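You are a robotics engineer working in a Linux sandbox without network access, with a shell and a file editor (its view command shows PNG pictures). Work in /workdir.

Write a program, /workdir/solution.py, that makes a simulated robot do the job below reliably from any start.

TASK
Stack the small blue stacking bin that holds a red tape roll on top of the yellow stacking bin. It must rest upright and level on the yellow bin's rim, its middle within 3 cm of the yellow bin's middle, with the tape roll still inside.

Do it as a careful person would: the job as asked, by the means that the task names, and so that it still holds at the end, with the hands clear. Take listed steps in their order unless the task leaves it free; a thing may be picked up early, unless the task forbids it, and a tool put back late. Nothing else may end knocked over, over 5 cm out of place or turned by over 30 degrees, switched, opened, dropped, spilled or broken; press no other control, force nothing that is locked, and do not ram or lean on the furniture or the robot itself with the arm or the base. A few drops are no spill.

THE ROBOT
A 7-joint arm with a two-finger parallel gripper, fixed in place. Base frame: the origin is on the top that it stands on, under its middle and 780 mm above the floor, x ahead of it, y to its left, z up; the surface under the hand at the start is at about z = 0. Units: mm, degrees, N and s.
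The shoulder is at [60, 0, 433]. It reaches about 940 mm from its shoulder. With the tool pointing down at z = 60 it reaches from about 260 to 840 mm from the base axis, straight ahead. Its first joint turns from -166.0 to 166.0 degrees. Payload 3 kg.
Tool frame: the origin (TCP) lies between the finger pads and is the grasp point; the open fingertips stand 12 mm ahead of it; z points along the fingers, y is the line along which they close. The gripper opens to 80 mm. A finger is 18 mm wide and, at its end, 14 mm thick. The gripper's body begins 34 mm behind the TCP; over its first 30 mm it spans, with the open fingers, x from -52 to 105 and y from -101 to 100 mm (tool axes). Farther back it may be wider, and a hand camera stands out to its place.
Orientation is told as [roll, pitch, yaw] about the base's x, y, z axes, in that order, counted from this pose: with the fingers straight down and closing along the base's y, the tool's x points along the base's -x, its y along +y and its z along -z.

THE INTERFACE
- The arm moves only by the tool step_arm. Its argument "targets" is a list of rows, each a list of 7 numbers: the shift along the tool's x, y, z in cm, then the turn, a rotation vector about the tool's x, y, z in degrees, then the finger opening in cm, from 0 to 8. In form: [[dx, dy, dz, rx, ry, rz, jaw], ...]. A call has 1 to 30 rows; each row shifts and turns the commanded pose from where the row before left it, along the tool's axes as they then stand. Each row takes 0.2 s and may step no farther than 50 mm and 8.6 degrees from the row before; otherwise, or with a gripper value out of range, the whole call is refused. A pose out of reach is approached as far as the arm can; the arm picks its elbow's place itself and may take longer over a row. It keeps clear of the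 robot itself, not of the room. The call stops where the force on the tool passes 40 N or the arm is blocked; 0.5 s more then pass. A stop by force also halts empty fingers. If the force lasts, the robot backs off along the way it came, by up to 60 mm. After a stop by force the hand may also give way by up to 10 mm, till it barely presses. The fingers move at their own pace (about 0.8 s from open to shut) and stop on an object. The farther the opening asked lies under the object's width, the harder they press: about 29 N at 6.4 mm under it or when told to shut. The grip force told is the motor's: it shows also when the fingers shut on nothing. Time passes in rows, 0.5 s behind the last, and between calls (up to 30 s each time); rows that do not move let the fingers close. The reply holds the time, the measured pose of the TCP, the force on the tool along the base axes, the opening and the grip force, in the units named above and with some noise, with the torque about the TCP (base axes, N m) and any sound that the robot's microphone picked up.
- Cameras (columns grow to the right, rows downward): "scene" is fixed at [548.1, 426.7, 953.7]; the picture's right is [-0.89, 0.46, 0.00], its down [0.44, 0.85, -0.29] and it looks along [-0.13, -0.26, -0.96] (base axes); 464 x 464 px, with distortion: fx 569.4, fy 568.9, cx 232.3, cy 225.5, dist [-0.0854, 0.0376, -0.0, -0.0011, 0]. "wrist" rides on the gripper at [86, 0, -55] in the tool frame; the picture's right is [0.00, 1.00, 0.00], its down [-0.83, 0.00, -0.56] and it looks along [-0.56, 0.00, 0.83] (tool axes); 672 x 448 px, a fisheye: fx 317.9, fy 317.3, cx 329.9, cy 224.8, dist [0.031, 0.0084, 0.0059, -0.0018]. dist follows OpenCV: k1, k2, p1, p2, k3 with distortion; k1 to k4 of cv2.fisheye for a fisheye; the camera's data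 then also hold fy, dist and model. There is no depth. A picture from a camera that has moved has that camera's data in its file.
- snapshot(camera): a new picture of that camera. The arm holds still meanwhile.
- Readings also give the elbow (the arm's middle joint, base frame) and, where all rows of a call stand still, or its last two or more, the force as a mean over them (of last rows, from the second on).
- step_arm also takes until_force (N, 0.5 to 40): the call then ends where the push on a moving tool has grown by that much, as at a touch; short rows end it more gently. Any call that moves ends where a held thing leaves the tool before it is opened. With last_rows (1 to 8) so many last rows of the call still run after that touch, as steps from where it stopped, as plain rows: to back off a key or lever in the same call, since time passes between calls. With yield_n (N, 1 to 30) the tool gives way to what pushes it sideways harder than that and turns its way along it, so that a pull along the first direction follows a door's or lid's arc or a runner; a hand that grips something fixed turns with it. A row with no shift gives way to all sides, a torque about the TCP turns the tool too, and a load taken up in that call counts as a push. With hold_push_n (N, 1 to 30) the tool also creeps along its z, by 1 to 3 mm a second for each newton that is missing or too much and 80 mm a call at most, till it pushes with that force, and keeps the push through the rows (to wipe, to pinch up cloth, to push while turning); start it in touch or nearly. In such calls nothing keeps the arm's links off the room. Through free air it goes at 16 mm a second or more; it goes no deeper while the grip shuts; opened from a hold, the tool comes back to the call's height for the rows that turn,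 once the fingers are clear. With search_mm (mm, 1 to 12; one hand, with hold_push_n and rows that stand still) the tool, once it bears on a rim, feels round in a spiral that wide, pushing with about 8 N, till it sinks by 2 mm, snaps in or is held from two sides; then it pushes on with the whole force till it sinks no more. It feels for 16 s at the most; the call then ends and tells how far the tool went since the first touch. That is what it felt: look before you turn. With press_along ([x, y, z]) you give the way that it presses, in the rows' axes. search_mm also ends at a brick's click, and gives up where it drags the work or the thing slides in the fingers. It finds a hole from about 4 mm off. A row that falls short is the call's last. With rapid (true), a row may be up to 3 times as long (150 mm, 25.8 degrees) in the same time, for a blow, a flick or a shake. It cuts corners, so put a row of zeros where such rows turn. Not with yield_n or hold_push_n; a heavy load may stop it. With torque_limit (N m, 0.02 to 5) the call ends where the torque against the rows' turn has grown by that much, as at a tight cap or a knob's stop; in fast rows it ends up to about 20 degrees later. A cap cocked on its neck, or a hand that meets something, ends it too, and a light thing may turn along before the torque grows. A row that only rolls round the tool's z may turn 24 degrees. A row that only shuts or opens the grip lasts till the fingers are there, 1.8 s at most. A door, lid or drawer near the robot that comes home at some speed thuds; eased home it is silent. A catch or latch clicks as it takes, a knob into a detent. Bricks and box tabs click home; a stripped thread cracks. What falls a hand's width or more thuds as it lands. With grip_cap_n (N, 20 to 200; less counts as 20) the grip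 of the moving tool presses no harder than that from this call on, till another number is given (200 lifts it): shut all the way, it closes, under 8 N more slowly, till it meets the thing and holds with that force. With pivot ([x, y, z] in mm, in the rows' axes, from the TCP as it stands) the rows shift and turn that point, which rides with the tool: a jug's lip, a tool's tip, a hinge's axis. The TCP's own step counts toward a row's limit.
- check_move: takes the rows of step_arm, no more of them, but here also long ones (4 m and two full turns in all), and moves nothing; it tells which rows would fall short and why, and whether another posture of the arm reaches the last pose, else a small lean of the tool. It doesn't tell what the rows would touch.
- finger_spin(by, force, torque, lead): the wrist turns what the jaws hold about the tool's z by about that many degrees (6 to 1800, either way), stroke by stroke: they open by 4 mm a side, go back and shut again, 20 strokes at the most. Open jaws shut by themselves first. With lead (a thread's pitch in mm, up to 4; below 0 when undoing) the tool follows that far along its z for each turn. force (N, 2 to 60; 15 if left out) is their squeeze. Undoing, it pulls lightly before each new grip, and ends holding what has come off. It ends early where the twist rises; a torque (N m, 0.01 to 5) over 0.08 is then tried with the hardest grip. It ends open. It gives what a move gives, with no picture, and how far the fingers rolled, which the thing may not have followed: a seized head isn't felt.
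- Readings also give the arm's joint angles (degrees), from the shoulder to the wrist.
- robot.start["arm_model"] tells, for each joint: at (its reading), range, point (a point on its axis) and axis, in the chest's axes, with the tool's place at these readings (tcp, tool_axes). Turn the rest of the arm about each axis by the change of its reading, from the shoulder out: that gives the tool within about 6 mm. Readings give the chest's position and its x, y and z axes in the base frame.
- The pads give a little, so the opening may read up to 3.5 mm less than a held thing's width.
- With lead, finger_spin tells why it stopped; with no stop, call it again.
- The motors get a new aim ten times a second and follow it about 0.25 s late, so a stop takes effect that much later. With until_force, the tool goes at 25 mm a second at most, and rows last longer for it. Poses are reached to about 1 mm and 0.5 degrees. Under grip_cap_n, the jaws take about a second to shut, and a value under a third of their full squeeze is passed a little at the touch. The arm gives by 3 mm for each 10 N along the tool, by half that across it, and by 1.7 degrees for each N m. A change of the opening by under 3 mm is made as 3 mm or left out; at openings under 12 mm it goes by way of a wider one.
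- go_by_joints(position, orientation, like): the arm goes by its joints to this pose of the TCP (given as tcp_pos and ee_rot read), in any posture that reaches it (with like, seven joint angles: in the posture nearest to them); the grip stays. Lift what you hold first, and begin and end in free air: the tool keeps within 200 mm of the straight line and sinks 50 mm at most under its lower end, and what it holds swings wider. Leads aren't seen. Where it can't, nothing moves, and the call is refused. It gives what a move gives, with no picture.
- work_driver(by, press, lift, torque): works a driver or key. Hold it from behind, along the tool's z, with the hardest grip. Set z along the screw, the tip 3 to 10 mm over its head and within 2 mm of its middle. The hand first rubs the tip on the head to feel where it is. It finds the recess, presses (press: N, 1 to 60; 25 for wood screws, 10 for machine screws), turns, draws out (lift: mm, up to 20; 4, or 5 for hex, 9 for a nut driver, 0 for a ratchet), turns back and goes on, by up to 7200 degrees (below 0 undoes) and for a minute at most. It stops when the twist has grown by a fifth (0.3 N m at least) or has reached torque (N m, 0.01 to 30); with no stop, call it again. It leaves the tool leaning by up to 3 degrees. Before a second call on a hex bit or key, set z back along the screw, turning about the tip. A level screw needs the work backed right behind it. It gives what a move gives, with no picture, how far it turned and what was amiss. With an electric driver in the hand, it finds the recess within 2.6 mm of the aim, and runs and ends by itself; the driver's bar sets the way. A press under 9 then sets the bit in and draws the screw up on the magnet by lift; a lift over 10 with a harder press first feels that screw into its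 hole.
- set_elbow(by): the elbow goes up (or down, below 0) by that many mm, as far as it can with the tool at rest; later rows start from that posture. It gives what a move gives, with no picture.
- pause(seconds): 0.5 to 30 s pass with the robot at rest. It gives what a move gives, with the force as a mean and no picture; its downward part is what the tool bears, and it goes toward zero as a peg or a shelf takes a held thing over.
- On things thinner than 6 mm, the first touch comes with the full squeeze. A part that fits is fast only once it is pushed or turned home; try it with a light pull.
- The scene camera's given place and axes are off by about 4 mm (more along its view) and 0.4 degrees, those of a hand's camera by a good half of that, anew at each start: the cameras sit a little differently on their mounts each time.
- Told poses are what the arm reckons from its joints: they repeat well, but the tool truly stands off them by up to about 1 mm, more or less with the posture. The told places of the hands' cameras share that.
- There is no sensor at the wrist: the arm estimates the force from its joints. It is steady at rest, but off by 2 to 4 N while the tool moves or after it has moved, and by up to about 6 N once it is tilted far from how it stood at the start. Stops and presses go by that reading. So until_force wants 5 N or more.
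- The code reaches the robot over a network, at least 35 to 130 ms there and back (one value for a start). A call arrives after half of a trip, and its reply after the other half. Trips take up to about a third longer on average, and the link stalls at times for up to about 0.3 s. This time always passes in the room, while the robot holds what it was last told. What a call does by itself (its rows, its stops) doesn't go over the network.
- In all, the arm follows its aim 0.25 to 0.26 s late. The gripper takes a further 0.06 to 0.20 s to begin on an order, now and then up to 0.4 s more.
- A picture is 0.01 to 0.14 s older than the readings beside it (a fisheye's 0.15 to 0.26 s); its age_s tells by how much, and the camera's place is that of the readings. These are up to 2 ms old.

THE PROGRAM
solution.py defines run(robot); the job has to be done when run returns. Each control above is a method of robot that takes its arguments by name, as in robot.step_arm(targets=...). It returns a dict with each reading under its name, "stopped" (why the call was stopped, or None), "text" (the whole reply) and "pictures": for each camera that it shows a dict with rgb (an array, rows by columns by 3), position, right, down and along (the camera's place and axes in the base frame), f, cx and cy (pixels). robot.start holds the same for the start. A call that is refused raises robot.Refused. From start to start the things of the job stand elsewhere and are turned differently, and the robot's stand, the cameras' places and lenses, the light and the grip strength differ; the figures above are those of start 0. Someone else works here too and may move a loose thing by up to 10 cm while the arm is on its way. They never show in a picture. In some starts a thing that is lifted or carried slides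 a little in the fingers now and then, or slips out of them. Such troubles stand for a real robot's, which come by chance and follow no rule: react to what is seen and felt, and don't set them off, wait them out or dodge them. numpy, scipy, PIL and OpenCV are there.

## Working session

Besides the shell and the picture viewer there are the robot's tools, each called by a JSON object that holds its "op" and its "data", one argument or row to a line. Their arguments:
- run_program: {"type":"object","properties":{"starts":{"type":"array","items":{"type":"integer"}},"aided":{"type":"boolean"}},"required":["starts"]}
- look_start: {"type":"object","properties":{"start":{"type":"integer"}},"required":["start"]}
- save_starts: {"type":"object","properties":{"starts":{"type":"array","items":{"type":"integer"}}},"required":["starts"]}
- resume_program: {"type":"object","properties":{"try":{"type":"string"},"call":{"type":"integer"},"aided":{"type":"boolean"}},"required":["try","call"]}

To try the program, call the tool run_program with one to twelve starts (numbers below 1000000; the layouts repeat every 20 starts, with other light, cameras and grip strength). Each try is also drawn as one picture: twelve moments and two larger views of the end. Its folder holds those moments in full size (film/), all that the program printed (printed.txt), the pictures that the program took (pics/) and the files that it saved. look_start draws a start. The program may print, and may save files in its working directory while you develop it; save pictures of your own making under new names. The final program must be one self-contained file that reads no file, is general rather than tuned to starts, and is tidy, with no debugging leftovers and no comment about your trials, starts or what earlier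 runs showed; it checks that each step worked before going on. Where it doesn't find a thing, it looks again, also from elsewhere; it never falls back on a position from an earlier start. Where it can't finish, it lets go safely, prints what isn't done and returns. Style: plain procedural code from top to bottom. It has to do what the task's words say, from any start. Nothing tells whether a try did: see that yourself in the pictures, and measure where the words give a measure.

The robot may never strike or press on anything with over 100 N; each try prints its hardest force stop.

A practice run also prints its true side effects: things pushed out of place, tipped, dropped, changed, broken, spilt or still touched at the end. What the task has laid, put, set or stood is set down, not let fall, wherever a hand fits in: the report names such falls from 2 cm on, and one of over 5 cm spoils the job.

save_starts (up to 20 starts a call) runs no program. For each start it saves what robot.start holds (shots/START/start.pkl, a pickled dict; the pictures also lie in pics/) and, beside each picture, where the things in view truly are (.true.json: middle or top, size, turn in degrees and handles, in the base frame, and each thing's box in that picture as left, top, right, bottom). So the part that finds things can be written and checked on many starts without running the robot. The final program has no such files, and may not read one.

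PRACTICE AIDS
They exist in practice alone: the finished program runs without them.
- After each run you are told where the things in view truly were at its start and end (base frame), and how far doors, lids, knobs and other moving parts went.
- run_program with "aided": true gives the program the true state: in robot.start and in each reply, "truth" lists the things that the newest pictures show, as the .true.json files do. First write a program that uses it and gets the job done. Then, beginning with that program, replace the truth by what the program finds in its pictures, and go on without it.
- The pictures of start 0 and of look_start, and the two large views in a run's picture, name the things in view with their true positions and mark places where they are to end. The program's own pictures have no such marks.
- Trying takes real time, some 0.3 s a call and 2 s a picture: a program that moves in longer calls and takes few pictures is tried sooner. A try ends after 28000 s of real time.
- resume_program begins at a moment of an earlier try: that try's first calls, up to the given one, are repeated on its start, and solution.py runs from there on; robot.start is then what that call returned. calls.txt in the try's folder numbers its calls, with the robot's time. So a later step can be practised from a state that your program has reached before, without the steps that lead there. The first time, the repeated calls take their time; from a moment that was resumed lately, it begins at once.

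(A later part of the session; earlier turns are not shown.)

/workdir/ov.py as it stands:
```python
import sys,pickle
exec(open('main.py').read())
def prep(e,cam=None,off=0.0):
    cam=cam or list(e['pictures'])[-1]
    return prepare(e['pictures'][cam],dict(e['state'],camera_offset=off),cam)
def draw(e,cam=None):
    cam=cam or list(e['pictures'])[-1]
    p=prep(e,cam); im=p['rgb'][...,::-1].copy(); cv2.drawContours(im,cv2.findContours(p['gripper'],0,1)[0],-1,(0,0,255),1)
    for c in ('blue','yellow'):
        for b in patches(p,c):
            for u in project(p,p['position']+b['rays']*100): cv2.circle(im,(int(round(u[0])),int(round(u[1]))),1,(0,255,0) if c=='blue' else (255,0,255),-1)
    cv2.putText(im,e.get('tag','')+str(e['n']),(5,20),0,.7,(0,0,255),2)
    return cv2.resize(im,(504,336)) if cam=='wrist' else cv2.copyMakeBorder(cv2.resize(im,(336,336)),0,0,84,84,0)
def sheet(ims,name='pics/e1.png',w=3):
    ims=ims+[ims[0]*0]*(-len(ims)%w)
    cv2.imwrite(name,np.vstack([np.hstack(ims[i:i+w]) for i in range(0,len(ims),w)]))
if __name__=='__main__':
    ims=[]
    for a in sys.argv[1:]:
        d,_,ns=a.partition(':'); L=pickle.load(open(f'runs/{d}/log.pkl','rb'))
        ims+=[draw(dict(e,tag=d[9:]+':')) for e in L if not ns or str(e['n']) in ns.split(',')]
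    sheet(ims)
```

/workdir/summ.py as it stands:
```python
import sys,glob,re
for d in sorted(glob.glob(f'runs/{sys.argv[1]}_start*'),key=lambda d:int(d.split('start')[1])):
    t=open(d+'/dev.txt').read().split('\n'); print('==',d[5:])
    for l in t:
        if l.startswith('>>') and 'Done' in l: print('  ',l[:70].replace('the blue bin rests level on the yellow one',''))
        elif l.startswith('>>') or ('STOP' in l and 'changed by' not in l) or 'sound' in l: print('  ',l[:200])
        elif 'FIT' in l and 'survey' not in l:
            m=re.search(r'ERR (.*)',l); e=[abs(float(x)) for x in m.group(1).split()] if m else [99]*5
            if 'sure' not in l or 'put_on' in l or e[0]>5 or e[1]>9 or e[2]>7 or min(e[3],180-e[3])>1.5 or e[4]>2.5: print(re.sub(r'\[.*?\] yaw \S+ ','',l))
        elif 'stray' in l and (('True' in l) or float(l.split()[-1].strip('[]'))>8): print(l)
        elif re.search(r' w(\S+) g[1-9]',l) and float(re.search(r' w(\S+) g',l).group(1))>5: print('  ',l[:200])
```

{"op": "run_program", "data": {
  "starts": [22,27,31,2,3,41,65,69,53,58,16,48],
  "aided": true
}}

```text
start 22: the program ran to its end; ended at 39 s after 25 calls; force stops 0; side effects: none; picture: runs/013_start22/film.png
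truly, at the start (base frame, mm): parts bin middle [445.0, 120.0, 38.0], turned 90.0 degrees; kit bin middle [518.0, 406.0, 38.0], turned 109.0 degrees; tape roll middle [445.0, 120.0, 14.0], turned 90.0 degrees
truly, at the end (base frame, mm): parts bin middle [520.0, 408.0, 113.0], turned 109.0 degrees; kit bin middle [518.0, 406.0, 38.0], turned 109.0 degrees; tape roll middle [518.0, 414.0, 89.0], turned 109.0 degrees; field coil middle [854.0, 295.0, 172.0], turned 89.0 degrees; field coil middle [855.0, 342.0, 172.0], turned 89.0 degrees
Done: the blue bin rests level on the yellow one, 2 mm off its middle, with the roll inside.

start 27: the program ran to its end; ended at 37 s after 25 calls; force stops 0; side effects: none; picture: runs/013_start27/film.png
truly, at the start (base frame, mm): parts bin middle [500.0, 235.0, 38.0], turned 90.0 degrees; kit bin middle [306.0, 483.0, 38.0], turned 78.0 degrees; tape roll middle [500.0, 235.0, 14.0], turned 90.0 degrees; field coil middle [804.0, 295.0, 172.0], turned 89.0 degrees; field coil middle [805.0, 342.0, 172.0], turned 89.0 degrees; field coil middle [805.0, 389.0, 171.0], turned 90.0 degrees; field coil middle [805.0, 436.0, 172.0], turned 91.0 degrees; field coil middle [862.0, 295.0, 172.0], turned 91.0 degrees; field coil middle [861.0, 342.0, 172.0], turned 88.0 degrees; field coil middle [805.0, 482.0, 172.0], turned 91.0 degrees; field coil middle [862.0, 389.0, 172.0], turned 91.0 degrees
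truly, at the end (base frame, mm): parts bin middle [307.0, 485.0, 113.0], turned 78.0 degrees; kit bin middle [306.0, 483.0, 38.0], turned 78.0 degrees; tape roll middle [308.0, 490.0, 89.0], turned 78.0 degrees
Done: the blue bin rests level on the yellow one, 2 mm off its middle, with the roll inside.

start 31: the program ran to its end; ended at 31 s after 25 calls; force stops 0; side effects: none; picture: runs/013_start31/film.png
truly, at the start (base frame, mm): parts bin middle [543.0, 120.0, 38.0], turned 90.0 degrees; kit bin middle [434.0, 407.0, 38.0], turned 172.0 degrees; tape roll middle [543.0, 120.0, 14.0], turned 90.0 degrees; field coil middle [804.0, 295.0, 172.0], turned 89.0 degrees; field coil middle [805.0, 342.0, 172.0], turned 89.0 degrees; field coil middle [805.0, 389.0, 171.0], turned 90.0 degrees; field coil middle [805.0, 436.0, 172.0], turned 91.0 degrees; field coil middle [805.0, 482.0, 172.0], turned 91.0 degrees; field coil middle [862.0, 295.0, 172.0], turned 91.0 degrees; field coil middle [861.0, 342.0, 172.0], turned 88.0 degrees
truly, at the end (base frame, mm): parts bin middle [433.0, 408.0, 113.0], turned 172.0 degrees; kit bin middle [434.0, 407.0, 38.0], turned 172.0 degrees; tape roll middle [435.0, 408.0, 89.0], turned 172.0 degrees
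Done: the blue bin rests level on the yellow one, 1 mm off its middle, with the roll inside.

start 2: the program ran to its end; ended at 37 s after 24 calls; force stops 0; side effects: none; picture: runs/013_start2/film.png
truly, at the start (base frame, mm): parts bin middle [445.0, 120.0, 38.0], turned 90.0 degrees; kit bin middle [518.0, 406.0, 38.0], turned 109.0 degrees; tape roll middle [445.0, 120.0, 14.0], turned 90.0 degrees
truly, at the end (base frame, mm): parts bin middle [522.0, 408.0, 113.0], turned 109.0 degrees; kit bin middle [518.0, 406.0, 38.0], turned 109.0 degrees; tape roll middle [520.0, 416.0, 89.0], turned 108.0 degrees; field coil middle [854.0, 295.0, 172.0], turned 89.0 degrees; field coil middle [855.0, 342.0, 172.0], turned 89.0 degrees; field coil middle [855.0, 389.0, 171.0], turned 90.0 degrees
Done: the blue bin rests level on the yellow one, 4 mm off its middle, with the roll inside.

start 3: the program ran to its end; ended at 30 s after 24 calls; force stops 0; side effects: none; picture: runs/013_start3/film.png
truly, at the start (base frame, mm): parts bin middle [541.0, 70.0, 38.0], turned 90.0 degrees; kit bin middle [449.0, 287.0, 38.0], turned 73.0 degrees; tape roll middle [541.0, 70.0, 14.0], turned 90.0 degrees; tape roll middle [591.0, -320.0, 10.0], turned 90.0 degrees
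truly, at the end (base frame, mm): parts bin middle [446.0, 286.0, 113.0], turned 73.0 degrees; kit bin middle [449.0, 287.0, 38.0], turned 73.0 degrees; tape roll middle [446.0, 285.0, 89.0], turned 73.0 degrees
Done: the blue bin rests level on the yellow one, 4 mm off its middle, with the roll inside.

start 41: the program ran to its end; ended at 33 s after 24 calls; force stops 0; side effects: none; picture: runs/013_start41/film.png
truly, at the start (base frame, mm): parts bin middle [628.0, 120.0, 38.0], turned 90.0 degrees; kit bin middle [688.0, 461.0, 38.0], turned -176.0 degrees; tape roll middle [628.0, 120.0, 14.0], turned 90.0 degrees
truly, at the end (base frame, mm): parts bin middle [687.0, 461.0, 113.0], turned -176.0 degrees; kit bin middle [688.0, 461.0, 38.0], turned -176.0 degrees; tape roll middle [686.0, 460.0, 89.0], turned -177.0 degrees; field coil middle [855.0, 341.0, 172.0], turned 89.0 degrees; field coil middle [854.0, 295.0, 172.0], turned 89.0 degrees; field coil middle [855.0, 389.0, 171.0], turned 90.0 degrees; field coil middle [855.0, 436.0, 172.0], turned 91.0 degrees; field coil middle [912.0, 341.0, 172.0], turned 88.0 degrees; field coil middle [912.0, 295.0, 172.0], turned 91.0 degrees; field coil middle [855.0, 482.0, 172.0], turned 90.0 degrees; field coil middle [912.0, 388.0, 172.0], turned 91.0 degrees; field coil middle [912.0, 436.0, 172.0], turned 91.0 degrees; field coil middle [854.0, 530.0, 171.0], turned 92.0 degrees; field coil middle [912.0, 482.0, 172.0], turned 89.0 degrees; field coil middle [969.0, 341.0, 171.0], turned 88.0 degrees; field coil middle [968.0, 295.0, 172.0], turned 90.0 degrees
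Done: the blue bin rests level on the yellow one, 1 mm off its middle, with the roll inside.

start 65: the program ran to its end; ended at 33 s after 25 calls; force stops 0; side effects: none; picture: runs/013_start65/film.png
truly, at the start (base frame, mm): parts bin middle [488.0, 233.0, 38.0], turned 135.0 degrees; kit bin middle [342.0, 394.0, 38.0], turned 37.0 degrees; tape roll middle [488.0, 233.0, 14.0], turned 135.0 degrees; field coil middle [608.0, 600.0, 172.0], turned 134.0 degrees; field coil middle [576.0, 634.0, 172.0], turned 134.0 degrees; field coil middle [542.0, 667.0, 171.0], turned 135.0 degrees; field coil middle [509.0, 701.0, 172.0], turned 136.0 degrees; field coil middle [648.0, 641.0, 172.0], turned 136.0 degrees; field coil middle [615.0, 674.0, 172.0], turned 133.0 degrees; field coil middle [476.0, 734.0, 172.0], turned 135.0 degrees; field coil middle [583.0, 707.0, 172.0], turned 136.0 degrees
truly, at the end (base frame, mm): parts bin middle [341.0, 393.0, 113.0], turned -143.0 degrees; kit bin middle [342.0, 394.0, 38.0], turned 37.0 degrees; tape roll middle [342.0, 394.0, 89.0], turned -143.0 degrees
Done: the blue bin rests level on the yellow one, 2 mm off its middle, with the roll inside.

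start 69: the program ran to its end; ended at 34 s after 24 calls; force stops 0; side effects: none; picture: runs/013_start69/film.png
truly, at the start (base frame, mm): parts bin middle [470.0, 292.0, 38.0], turned 0.0 degrees; kit bin middle [844.0, 60.0, 38.0], turned 154.0 degrees; tape roll middle [470.0, 292.0, 14.0], turned 0.0 degrees; field coil middle [645.0, -204.0, 172.0], turned -1.0 degrees; field coil middle [691.0, -205.0, 172.0], turned -1.0 degrees; field coil middle [739.0, -205.0, 171.0], turned 0.0 degrees
truly, at the end (base frame, mm): parts bin middle [846.0, 57.0, 113.0], turned -26.0 degrees; kit bin middle [844.0, 60.0, 38.0], turned 154.0 degrees; tape roll middle [847.0, 57.0, 89.0], turned -26.0 degrees; field coil middle [739.0, -205.0, 171.0], turned 0.0 degrees; field coil middle [786.0, -205.0, 172.0], turned 1.0 degrees; field coil middle [691.0, -205.0, 172.0], turned -1.0 degrees; field coil middle [832.0, -205.0, 172.0], turned 0.0 degrees; field coil middle [645.0, -204.0, 172.0], turned -1.0 degrees; field coil middle [880.0, -204.0, 171.0], turned 2.0 degrees; field coil middle [738.0, -262.0, 172.0], turned 1.0 degrees; field coil middle [786.0, -262.0, 172.0], turned 1.0 degrees; field coil middle [691.0, -262.0, 172.0], turned -2.0 degrees; field coil middle [832.0, -262.0, 172.0], turned -1.0 degrees; field coil middle [645.0, -262.0, 172.0], turned 1.0 degrees; field coil middle [880.0, -262.0, 172.0], turned 1.0 degrees; field coil middle [738.0, -319.0, 172.0], turned 0.0 degrees
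Done: the blue bin rests level on the yellow one, 7 mm off its middle, with the roll inside.

start 53: the program ran to its end; ended at 43 s after 26 calls; force stops 0; side effects: none; picture: runs/013_start53/film.png
truly, at the start (base frame, mm): parts bin middle [482.0, 511.0, 38.0], turned 135.0 degrees; kit bin middle [141.0, 675.0, 38.0], turned -93.0 degrees; tape roll middle [482.0, 511.0, 14.0], turned 135.0 degrees; field coil middle [466.0, 742.0, 172.0], turned 134.0 degrees; field coil middle [434.0, 776.0, 172.0], turned 134.0 degrees; field coil middle [400.0, 808.0, 171.0], turned 135.0 degrees
truly, at the end (base frame, mm): parts bin middle [141.0, 674.0, 113.0], turned -93.0 degrees; kit bin middle [141.0, 675.0, 38.0], turned -93.0 degrees; tape roll middle [147.0, 687.0, 89.0], turned -88.0 degrees
Done: the blue bin rests level on the yellow one, 3 mm off its middle, with the roll inside.

start 58: the program ran to its end; ended at 39 s after 25 calls; force stops 0; side effects: none; picture: runs/013_start58/film.png
truly, at the start (base frame, mm): parts bin middle [240.0, 467.0, 38.0], turned 135.0 degrees; kit bin middle [2.0, 688.0, 38.0], turned -3.0 degrees; tape roll middle [240.0, 467.0, 14.0], turned 135.0 degrees
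truly, at the end (base frame, mm): parts bin middle [0.0, 688.0, 113.0], turned -4.0 degrees; kit bin middle [2.0, 688.0, 38.0], turned -3.0 degrees; tape roll middle [4.0, 687.0, 89.0], turned -3.0 degrees
Done: the blue bin rests level on the yellow one, 4 mm off its middle, with the roll inside.

start 16: the program ran to its end; ended at 32 s after 24 calls; force stops 0; side effects: none; picture: runs/013_start16/film.png
truly, at the start (base frame, mm): parts bin middle [550.0, 222.0, 38.0], turned 90.0 degrees; kit bin middle [491.0, 505.0, 38.0], turned 117.0 degrees; tape roll middle [550.0, 222.0, 14.0], turned 90.0 degrees; tape roll middle [600.0, -168.0, 10.0], turned 90.0 degrees
truly, at the end (base frame, mm): parts bin middle [491.0, 503.0, 113.0], turned 117.0 degrees; kit bin middle [491.0, 505.0, 38.0], turned 117.0 degrees; tape roll middle [489.0, 508.0, 89.0], turned 117.0 degrees
Done: the blue bin rests level on the yellow one, 2 mm off its middle, with the roll inside.

start 48: the program ran to its end; ended at 33 s after 24 calls; force stops 0; side effects: none; picture: runs/013_start48/film.png
truly, at the start (base frame, mm): parts bin middle [370.0, 243.0, 38.0], turned 0.0 degrees; kit bin middle [725.0, 228.0, 38.0], turned -94.0 degrees; tape roll middle [370.0, 243.0, 14.0], turned 0.0 degrees
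truly, at the end (base frame, mm): parts bin middle [720.0, 230.0, 113.0], turned -93.0 degrees; kit bin middle [725.0, 228.0, 38.0], turned -94.0 degrees; tape roll middle [720.0, 229.0, 89.0], turned -93.0 degrees
Done: the blue bin rests level on the yellow one, 5 mm off its middle, with the roll inside.
```

```bash
cd /workdir && python summ.py 013; cut -c1-200 runs/013_start53/dev.txt | sed 's/|tape.*//' ; python - <<'E'
exec(open('/workdir/ov.py').read().split("if __name__")[0])
import re
ims=[]
for s in (22,2,41,69,58,16):
    d=f'runs/013_start{s}'; t=open(d+'/dev.txt').read().split('\n'); L={e['n']:e for e in pickle.load(open(d+'/log.pkl','rb'))}
    for tag in('put_on','inspect'):
        i=[k for k,l in enumerate(t) if 'FIT '+tag in l][0]; n=int(t[i-1].split()[0][1:]); ims.append(draw(dict(L[n],tag=f'{s}:')))
sheet(ims,w=4)
E
```

```text
== 013_start2
   FIT put_on fish 3 yellow tilt 0.0 c0.07 sure ERR 0.5 -2.5 -0.5 -0.2 0.0
   >> Done: , 4 mm off its midd
== 013_start3
   FIT put_on fish 3 yellow tilt 0.0 c0.02 sure ERR -2.0 3.9 -0.5 -0.0 0.0
   >> Done: , 4 mm off its midd
== 013_start16
   FIT put_on fish 3 yellow tilt 0.0 c0.01 sure ERR -1.3 1.6 -0.5 0.1 0.0
   >> Done: , 2 mm off its midd
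== 013_start22
   FIT pick_up fish 3 blue tilt 0.0 c0.24 fair ERR -0.7 0.4 -0.5 0.4 0.0
   FIT put_on fish 3 yellow tilt 0.0 c0.10 sure ERR -1.3 -0.6 -0.5 -0.0 0.0
   >> Done: , 2 mm off its midd
== 013_start27
   FIT pick_up fish 3 blue tilt 0.0 c0.25 fair ERR 3.0 -0.7 -0.5 -0.1 0.0
   FIT put_on fish 3 yellow tilt 0.0 c0.09 sure ERR 2.8 -0.4 -0.5 -0.3 0.0
   >> Done: , 2 mm off its midd
== 013_start31
   FIT put_on fish 3 yellow tilt 0.0 c0.01 sure ERR 0.3 3.5 -0.5 0.2 0.0
   FIT inspect fish 3 yellow tilt 0.0 c0.37 fair ERR -2.1 3.5 -0.5 0.0 0.0
   >> Done: , 1 mm off its midd
== 013_start41
   FIT pick_up fish 3 blue tilt 0.0 c0.24 fair ERR 0.5 -1.5 -0.5 0.1 0.0
   FIT put_on fish 3 yellow tilt 0.0 c0.01 sure ERR 2.7 -1.2 -0.5 -0.3 0.0
   >> Done: , 1 mm off its midd
== 013_start48
   FIT put_on fish 3 yellow tilt 0.0 c0.06 sure ERR 0.5 -3.4 -0.5 0.4 0.0
   >> Done: , 5 mm off its midd
== 013_start53
   FIT put_on fish 3 yellow tilt 0.0 c0.05 sure ERR 0.1 0.0 -0.5 0.2 0.0
   FIT inspect fish 3 yellow tilt 0.0 c0.35 fair ERR -1.8 -2.0 -0.5 -0.2 0.0
   >> Done: , 3 mm off its midd
== 013_start58
   FIT put_on fish 3 yellow tilt 0.0 c0.10 sure ERR -1.0 -3.1 -0.5 -0.8 0.0
   FIT inspect fish 3 yellow tilt 0.0 c0.35 fair ERR 2.1 -6.2 -0.5 -0.5 0.0
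   >> Done: , 4 mm off its midd
== 013_start65
   FIT put_on fish 3 yellow tilt 0.0 c0.05 sure ERR -1.5 -2.8 -0.5 0.2 0.0
   FIT inspect fish 3 yellow tilt 0.0 c0.05 sure ERR -5.2 -4.4 -0.5 0.8 0.0
   >> Done: , 2 mm off its midd
== 013_start69
   FIT pick_up fish 3 blue tilt 0.0 c0.20 fair ERR -1.3 1.1 -0.5 0.1 0.0
   FIT put_on fish 3 yellow tilt 0.0 c0.02 sure ERR -1.7 0.8 -0.5 -0.0 0.0
   >> Done: , 7 mm off its midd
#0 star n0 t0.0 [186 492 286] [0 0 0] w79.9 g0 F[0 0 0] q[74 6 2 135 -0 39 76] |blue [482 511 38] y135 t0 |yellow [141 675 38] y-93 t0 
#1 snap scene
   FIT survey radi 3 blue [482 512 38] yaw 134.9 tilt 0.0 c0.06 sure ERR 1.1 -0.9 -0.5 -0.1 0.0
   FIT survey radi 3 yellow [138 680 38] yaw -93.4 tilt 0.0 c0.03 sure ERR -5.2 -3.4 -0.5 -0.4 0.0
   plan -65.0 90 0
#2 step n3 t2.8 [186 492 370] [0 0 0] w40.1 g0 F[2 1 1] q[73 -2 3 131 0 51 76]
#3 step n30 t9.5 [478 533 371] [0 -0 -156] w40.1 g0 F[1 -1 2] q[46 26 7 92 -4 63 -150]
#4 step n3 t10.9 [507 537 370] [0 -0 -135] w40.1 g0 F[-1 0 -1] q[44 30 8 85 -4 65 -172]
#5 step n5 t12.5 [507 538 202] [0 0 -135] w40.1 g0 F[0 -1 -1] q[45 42 6 91 -6 47 -171]
#6 snap wrist
   FIT approach fish 4 blue [482 511 35] yaw 135.1 tilt 0.0 c0.07 sure ERR -0.1 0.3 -2.7 0.1 0.0
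   FIT approach fish 6 blue [482 511 35] yaw 135.1 tilt 0.4 c0.06 sure ERR -0.0 0.3 -2.9 0.1 0.4
   roll 0
#7 step n4 t14.2 [527 465 101] [-0 0 -135] w40.1 g0 F[1 1 -1] q[39 48 6 98 -8 33 -176]
#8 snap wrist
   FIT pick_up fish 3 blue [481 510 37] yaw 135.1 tilt 0.0 c0.14 sure ERR -0.1 0.8 -0.5 0.1 0.0
#9 step n5 t17.0 [528 464 52] [0 -0 -135] w40.1 g0 F[1 -1 -2] q[40 55 5 95 -7 31 -175]
#10 step n1 t18.2 [528 464 52] [0 -0 -135] w3.8 g42 F[0 -1 -2] q[40 55 5 95 -8 31 -175] 
   roll 0
#11 snap wrist
   roll -1
#12 step n7 t20.4 [527 464 222] [0 0 -135] w3.8 g42 F[-0 1 -6] q[38 34 8 102 -6 44 -176] |blue [481 510 207] y135 t0 
#13 step n30 t27.0 [150 655 230] [-11 -0 58] w3.8 g42 F[1 1 -3] q[102 38 -21 97 4 52 25] |blue [207 619 227] y-32 t10 
#14 step n11 t29.8 [107 724 232] [-15 -0 -3] w3.8 g41 F[-1 1 -1] q[100 59 -24 57 20 82 82] |blue [103 656 235] y-93 t15 
#15 snap wrist |blue [103 657 235] y-93 t15
   FIT put_on fish 3 yellow [141 675 38] yaw -92.8 tilt 0.0 c0.05 sure ERR 0.1 0.0 -0.5 0.2 0.0
#16 step n3 t31.2 [144 740 223] [0 0 -3] w3.8 g42 F[-0 -2 -3] q[100 52 -24 75 23 58 76] |blue [140 675 207] y-93 t1 
#17 step n3 t32.4 [144 740 157] [0 0 -3] w3.8 g42 F[-1 1 -2] q[100 59 -23 73 25 54 75] |blue [141 675 142] y-93 t0 
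#18 snap scene 
   stray radi False [ 2. -1.]
#19 snap wrist |blue [140 675 142] y-93 t0
#20 step n4 t34.2 [145 740 140] [0 -0 -3] w3.8 g42 F[-0 1 -2] q[99 60 -23 72 25 52 74] |blue [141 675 125] y-93 t0 
#21 step n15 t37.3 [144 740 128] [-0 -0 -3] w3.8 g42 F[1 -1 -2] q[99 62 -22 71 25 52 75] |blue [141 675 113] y-93 t0 
#22 step n1 t38.5 [144 739 128] [-0 -0 -3] w39.8 g0 F[1 -2 0] q[99 62 -22 72 25 52 74] |blue [141 674 113] y-93 t0 
#23 step n4 t39.9 [144 739 197] [-0 -0 -3] w39.8 g0 F[0 -1 -1] q[100 54 -23 74 23 56 75]
#24 step n5 t41.6 [144 739 370] [-0 -0 -3] w39.8 g0 F[1 0 -0] q[101 43 -27 68 19 73 78]
#25 step n5 t43.2 [17 635 370] [0 0 18] w39.8 g0 F[2 2 0] q[115 20 -24 103 9 59 70]
#26 snap wrist
   FIT inspect fish 4 blue [138 674 116] yaw -92.4 tilt 0.0 c0.12 sure ERR -0.3 -3.2 2.6 0.6 0.0
   FIT inspect fish 6 blue [140 675 112] yaw -92.4 tilt 2.1 c0.06 sure ERR -1.1 -1.4 -0.8 0.6 2.1
   FIT inspect fish 3 yellow [139 677 38] yaw -93.2 tilt 0.0 c0.35 fair ERR -1.8 -2.0 -0.5 -0.2 0.0
   roll 7
>> Done: the blue bin rests level on the yellow one, 3 mm off its middle, with the roll inside.
```

View /workdir/pics/e1.png

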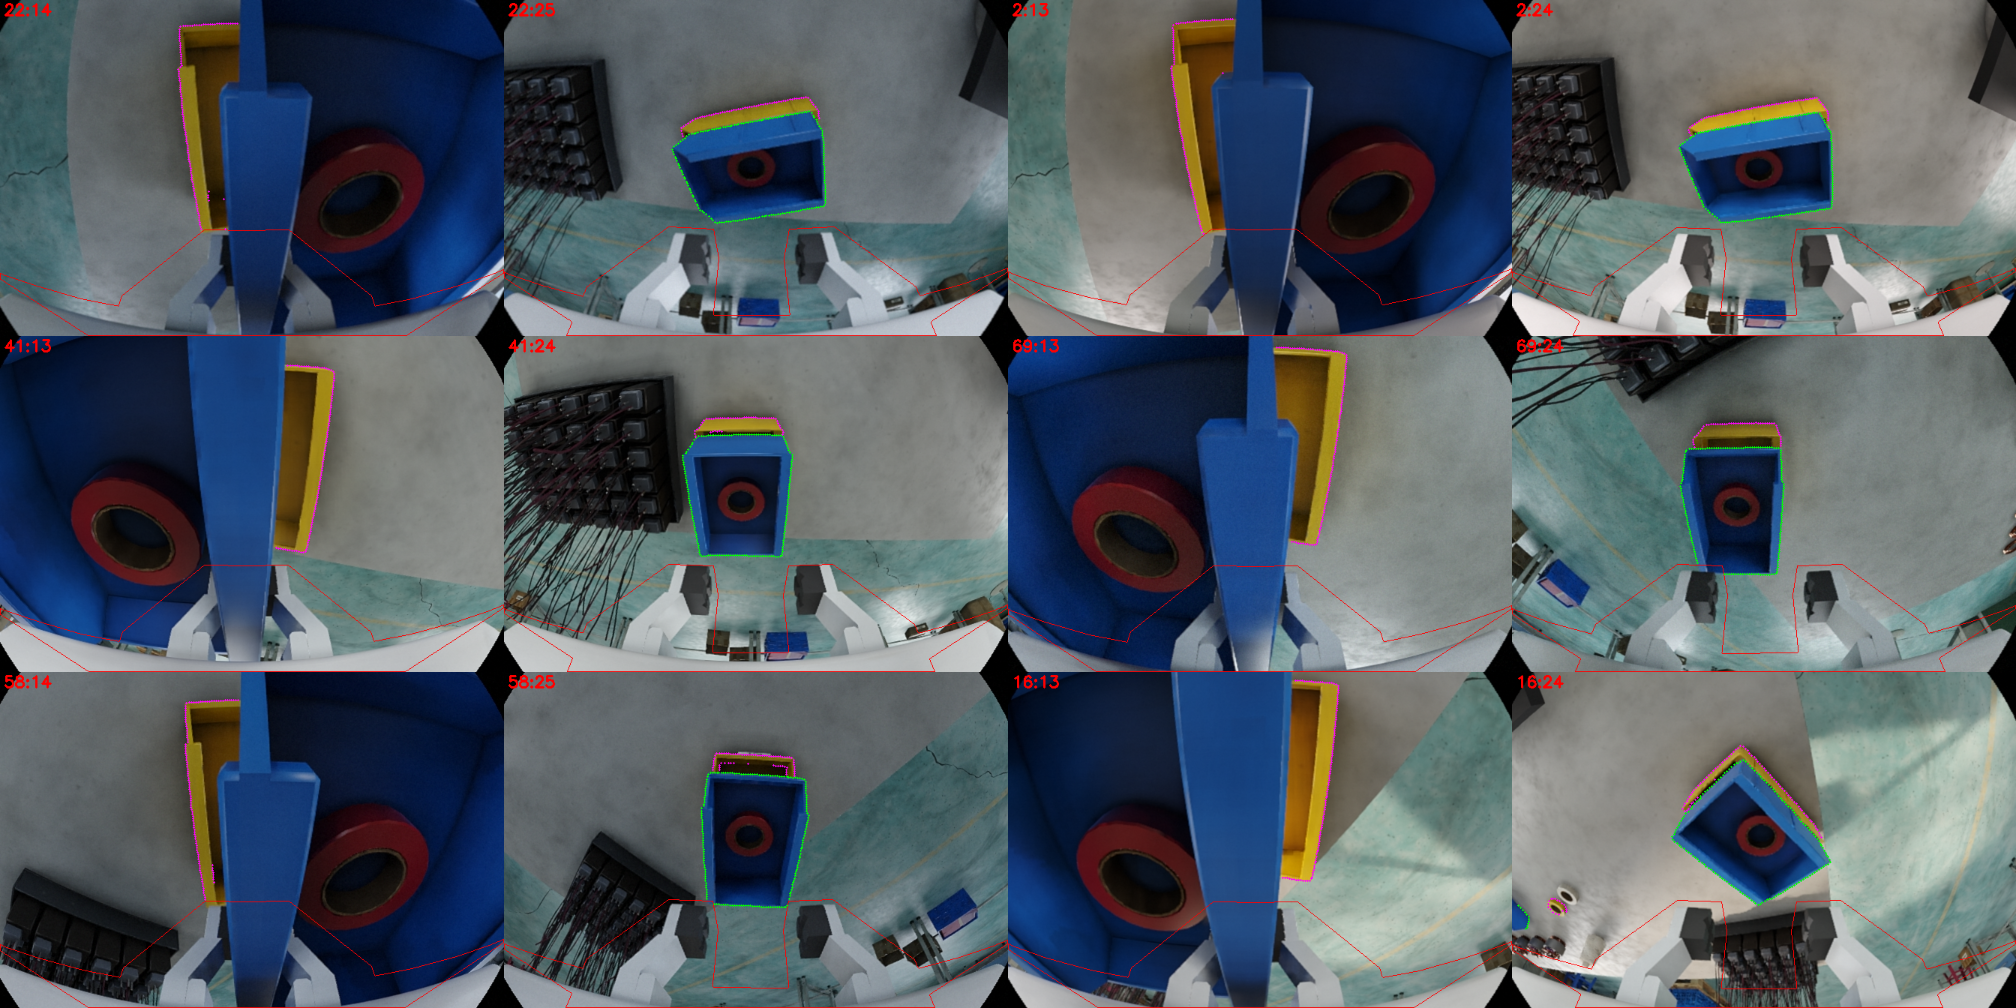

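```bash
cd /workdir && for k in "over" "pre" "peek"; do echo $k; grep -h "FIT $k" runs/00[678]_start*/dev.txt | grep -o " m[0-9.]* o[0-9.]* d[0-9.]*" | awk '{print $1,$2,$3}' | sort | tr '\n' ';' | cut -c1-400; echo;  grep -h "FIT $k" runs/00[678]_start*/dev.txt | grep -o " o[0-9.]* " | sort | tail -4 | tr '\n' ' '; grep -h "FIT $k" runs/00[678]_start*/dev.txt | grep -o " d[0-9.]* " | sort | tail -8 | tr '\n' ' '; echo; done; grep -h "FIT inspect.* 6 " runs/013*/dev.txt | cut -c20-; grep -h -A1 "FIT approach.* 4 " runs/013*/dev.txt | grep -o "fish.*" | sed 's/\[.*\] yaw [^ ]*//' | paste - - ; python ov.py 013_start22:8,9 013_start27:8,9 013_start41:6,7,8 013_start69:6,7,8
```

```text
over
m0.77 o0.08 d0.26;m0.96 o0.00 d0.23;m0.98 o0.00 d0.23;m0.98 o0.00 d0.23;m0.98 o0.00 d0.23;m0.98 o0.00 d0.24;m0.98 o0.02 d0.23;m0.99 o0.00 d0.23;m0.99 o0.00 d0.23;m0.99 o0.00 d0.23;m1.00 o0.00 d0.20;m1.00 o0.00 d0.21;m1.00 o0.00 d0.22;m1.00 o0.00 d0.22;m1.00 o0.00 d0.22;m1.00 o0.00 d0.22;m1.00 o0.00 d0.22;m1.00 o0.00 d0.22;m1.00 o0.00 d0.22;m1.00 o0.00 d0.22;m1.00 o0.00 d0.22;m1.00 o0.00 d0.22;m1.0

 o0.00   o0.00   o0.02   o0.08   d0.23   d0.23   d0.23   d0.23   d0.23   d0.23   d0.24   d0.26  
pre
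m0.72 o0.00 d0.54;m0.73 o0.00 d0.67;m0.75 o0.00 d1.15;m0.77 o0.00 d0.58;m0.77 o0.00 d0.58;m0.77 o0.00 d0.59;m0.77 o0.00 d1.07;m0.77 o0.00 d1.14;m0.78 o0.00 d0.53;m0.79 o0.00 d0.72;m0.79 o0.00 d1.05;m0.79 o0.00 d1.05;m0.80 o0.00 d0.36;m0.80 o0.00 d0.43;m0.80 o0.00 d0.54;m0.80 o0.00 d1.16;m0.81 o0.00 d0.97;m0.83 o0.00 d0.39;m0.83 o0.00 d0.44;m0.83 o0.00 d1.38;m0.86 o0.00 d0.43;m0.88 o0.00 d1.01;m0.8

 o0.00   o0.00   o0.00   o0.00   d1.05   d1.07   d1.14   d1.15   d1.16   d1.16   d1.38   d1.38  
peek
m0.71 o0.00 d0.40;m0.74 o0.00 d0.39;m0.77 o0.00 d0.40;m0.79 o0.00 d0.43;m0.80 o0.00 d0.40;m0.82 o0.00 d0.40;m0.83 o0.00 d0.45;m0.83 o0.00 d0.45;m0.85 o0.00 d0.42;m0.86 o0.00 d0.42;m0.86 o0.00 d0.44;m0.89 o0.00 d0.46;m0.91 o0.00 d0.35;m0.93 o0.00 d0.40;m0.95 o0.00 d0.42;m0.96 o0.00 d0.41;m0.96 o0.00 d0.43;m0.97 o0.00 d0.43;m0.97 o0.00 d0.44;m0.98 o0.00 d0.38;m0.98 o0.00 d0.45;m0.98 o0.00 d0.46;m0.9

 o0.00   o0.00   o0.00   o0.00   d0.44   d0.44   d0.45   d0.45   d0.45   d0.46   d0.46   d0.50  
 6 blue [489 503 113] yaw 117.5 tilt 0.2 c0.06 sure ERR 1.3 1.8 -0.2 0.5 0.2
 6 blue [524 408 112] yaw 108.5 tilt 1.1 c0.03 sure ERR -0.4 -2.1 -1.2 -0.5 1.1
 6 blue [521 409 111] yaw 109.3 tilt 1.4 c0.02 sure ERR 0.2 -1.3 -1.8 0.3 1.4
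 6 blue [314 487 111] yaw 77.8 tilt 0.6 c0.05 sure ERR 3.1 -6.1 -1.8 -0.2 0.6
 6 blue [441 284 111] yaw 72.4 tilt 1.5 c0.07 sure ERR -3.0 4.7 -1.6 -0.6 1.5
 6 blue [434 404 111] yaw 172.6 tilt 0.9 c0.03 sure ERR -1.9 3.3 -2.1 0.6 0.9
 6 blue [685 461 112] yaw -176.2 tilt 1.7 c0.05 sure ERR 1.6 0.3 -1.1 -0.2 1.7
 6 blue [714 231 110] yaw -93.5 tilt 1.4 c0.06 sure ERR -0.2 -6.0 -2.6 -0.5 1.4
 6 blue [140 675 112] yaw -92.4 tilt 2.1 c0.06 sure ERR -1.1 -1.4 -0.8 0.6 2.1
 6 blue [-0 682 112] yaw -4.1 tilt 1.0 c0.07 sure ERR 0.4 -6.1 -1.4 -0.1 1.0
 6 blue [341 390 110] yaw -142.9 tilt 1.1 c0.04 sure ERR 2.2 2.1 -2.6 0.1 1.1
 6 blue [845 54 111] yaw -26.2 tilt 1.1 c0.07 sure ERR 0.9 -3.1 -2.2 -0.2 1.1
fish 4 blue  tilt 0.0 c0.03 sure ERR -1.0 2.3 1.1 0.1 0.0	fish 6 blue  tilt 0.7 c0.01 sure ERR -1.1 2.4 1.0 0.1 0.7
fish 4 blue  tilt 0.0 c0.06 sure ERR 0.6 -2.1 0.3 0.0 0.0	fish 6 blue  tilt 0.6 c0.06 sure ERR 0.5 -2.1 0.3 0.0 0.6
fish 4 blue  tilt 0.0 c0.07 sure ERR -0.6 0.1 -1.8 0.2 0.0	fish 6 blue  tilt 0.4 c0.06 sure ERR -0.6 0.1 -2.0 0.2 0.4
fish 4 blue  tilt 0.0 c0.06 sure ERR 3.4 -1.4 -1.0 -0.0 0.0	fish 6 blue  tilt 0.3 c0.06 sure ERR 3.5 -1.4 -1.0 -0.0 0.3
fish 4 blue  tilt 0.0 c0.14 sure ERR -2.4 1.8 1.5 -0.8 0.0	fish 6 blue  tilt 1.2 c0.11 sure ERR -2.4 2.4 0.6 -0.8 1.2
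fish 4 blue  tilt 0.0 c0.06 sure ERR -0.1 2.7 0.6 0.0 0.0	fish 6 blue  tilt 0.7 c0.05 sure ERR -0.1 2.5 0.2 0.1 0.7
fish 4 blue  tilt 0.0 c0.06 sure ERR 0.0 -0.2 -5.7 0.3 0.0	fish 6 blue  tilt 1.0 c0.04 sure ERR 0.1 -0.6 -6.2 0.3 1.0
fish 4 blue  tilt 0.0 c0.08 sure ERR 0.4 -3.1 1.5 0.1 0.0	fish 6 blue  tilt 0.8 c0.07 sure ERR 0.4 -3.0 1.1 0.1 0.8
fish 4 blue  tilt 0.0 c0.07 sure ERR -0.1 0.3 -2.7 0.1 0.0	fish 6 blue  tilt 0.4 c0.06 sure ERR -0.0 0.3 -2.9 0.1 0.4
fish 4 blue  tilt 0.0 c0.07 sure ERR 0.3 -4.2 1.9 -0.1 0.0	fish 6 blue  tilt 0.5 c0.06 sure ERR 0.3 -4.2 1.7 -0.1 0.5
fish 4 blue  tilt 0.0 c0.14 sure ERR 1.7 0.9 3.9 0.1 0.0	fish 6 blue  tilt 0.6 c0.13 sure ERR 1.7 1.2 3.4 0.1 0.6
fish 4 blue  tilt 0.0 c0.07 sure ERR -0.4 0.8 1.2 0.0 0.0	fish 6 blue  tilt 0.7 c0.06 sure ERR -0.4 0.8 0.9 0.0 0.7
```

View /workdir/pics/e1.png

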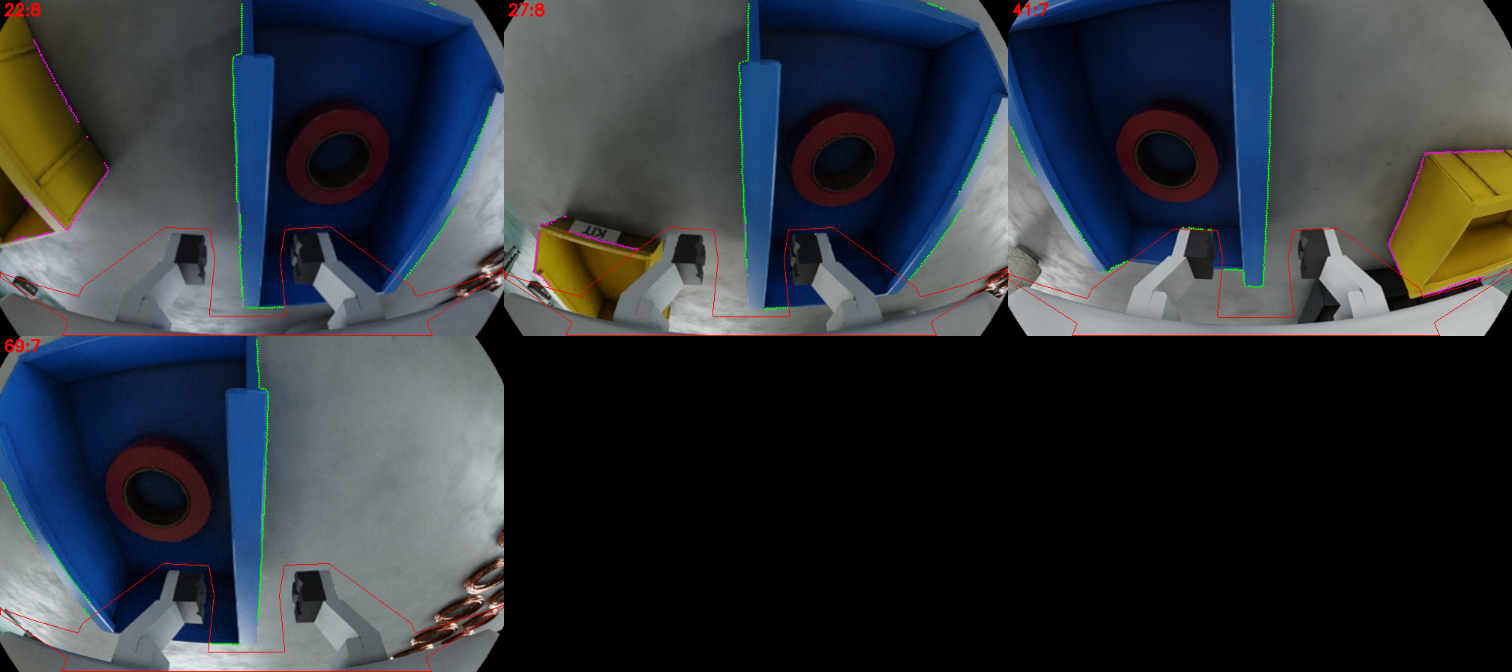

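```bash
cd /workdir && grep -H "FIT over" runs/00[678]_start*/dev.txt | grep -v "o0.00" | cut -c1-150; grep -H "FIT approach fish 4" runs/013*/dev.txt | grep "c0.1" | cut -c1-60; python - <<'E'
exec(open('/workdir/ov.py').read().split("if __name__")[0])
ims=[]
for d,n in(('007_start5',2),('008_start25',2),('013_start3',5),('013_start65',6),('013_start65',5),('013_start3',4)):
    L={e['n']:e for e in pickle.load(open(f'runs/{d}/log.pkl','rb'))}
    if n not in L or 'wrist' not in L[n]['pictures']: continue
    p=prep(L[n]); hue,sat,val=cv2.split(cv2.cvtColor(p['image']/255,cv2.COLOR_RGB2HSV))
    ims.append(draw(dict(L[n],tag=d))); ims.append(cv2.resize(cv2.applyColorMap((sat*255).clip(0,255).astype(np.uint8),cv2.COLORMAP_JET),(504,336)))
sheet(ims,w=4)
E
```

```text
runs/007_start5/dev.txt:   FIT over blue [488 233 40] yaw 134.7 tilt 0.0 c0.35 m0.77 o0.08 d0.26 ERR -0.3 0.4 1.9 yaw -0.3 tilt 0.0
runs/008_start25/dev.txt:   FIT over blue [491 235 35] yaw 134.9 tilt 0.0 c0.13 m0.98 o0.02 d0.23 ERR -0.3 -3.8 -2.8 yaw -0.1 tilt 0.0
runs/013_start3/dev.txt:   FIT approach fish 4 blue [539 68 
runs/013_start65/dev.txt:   FIT approach fish 4 blue [486 23
```

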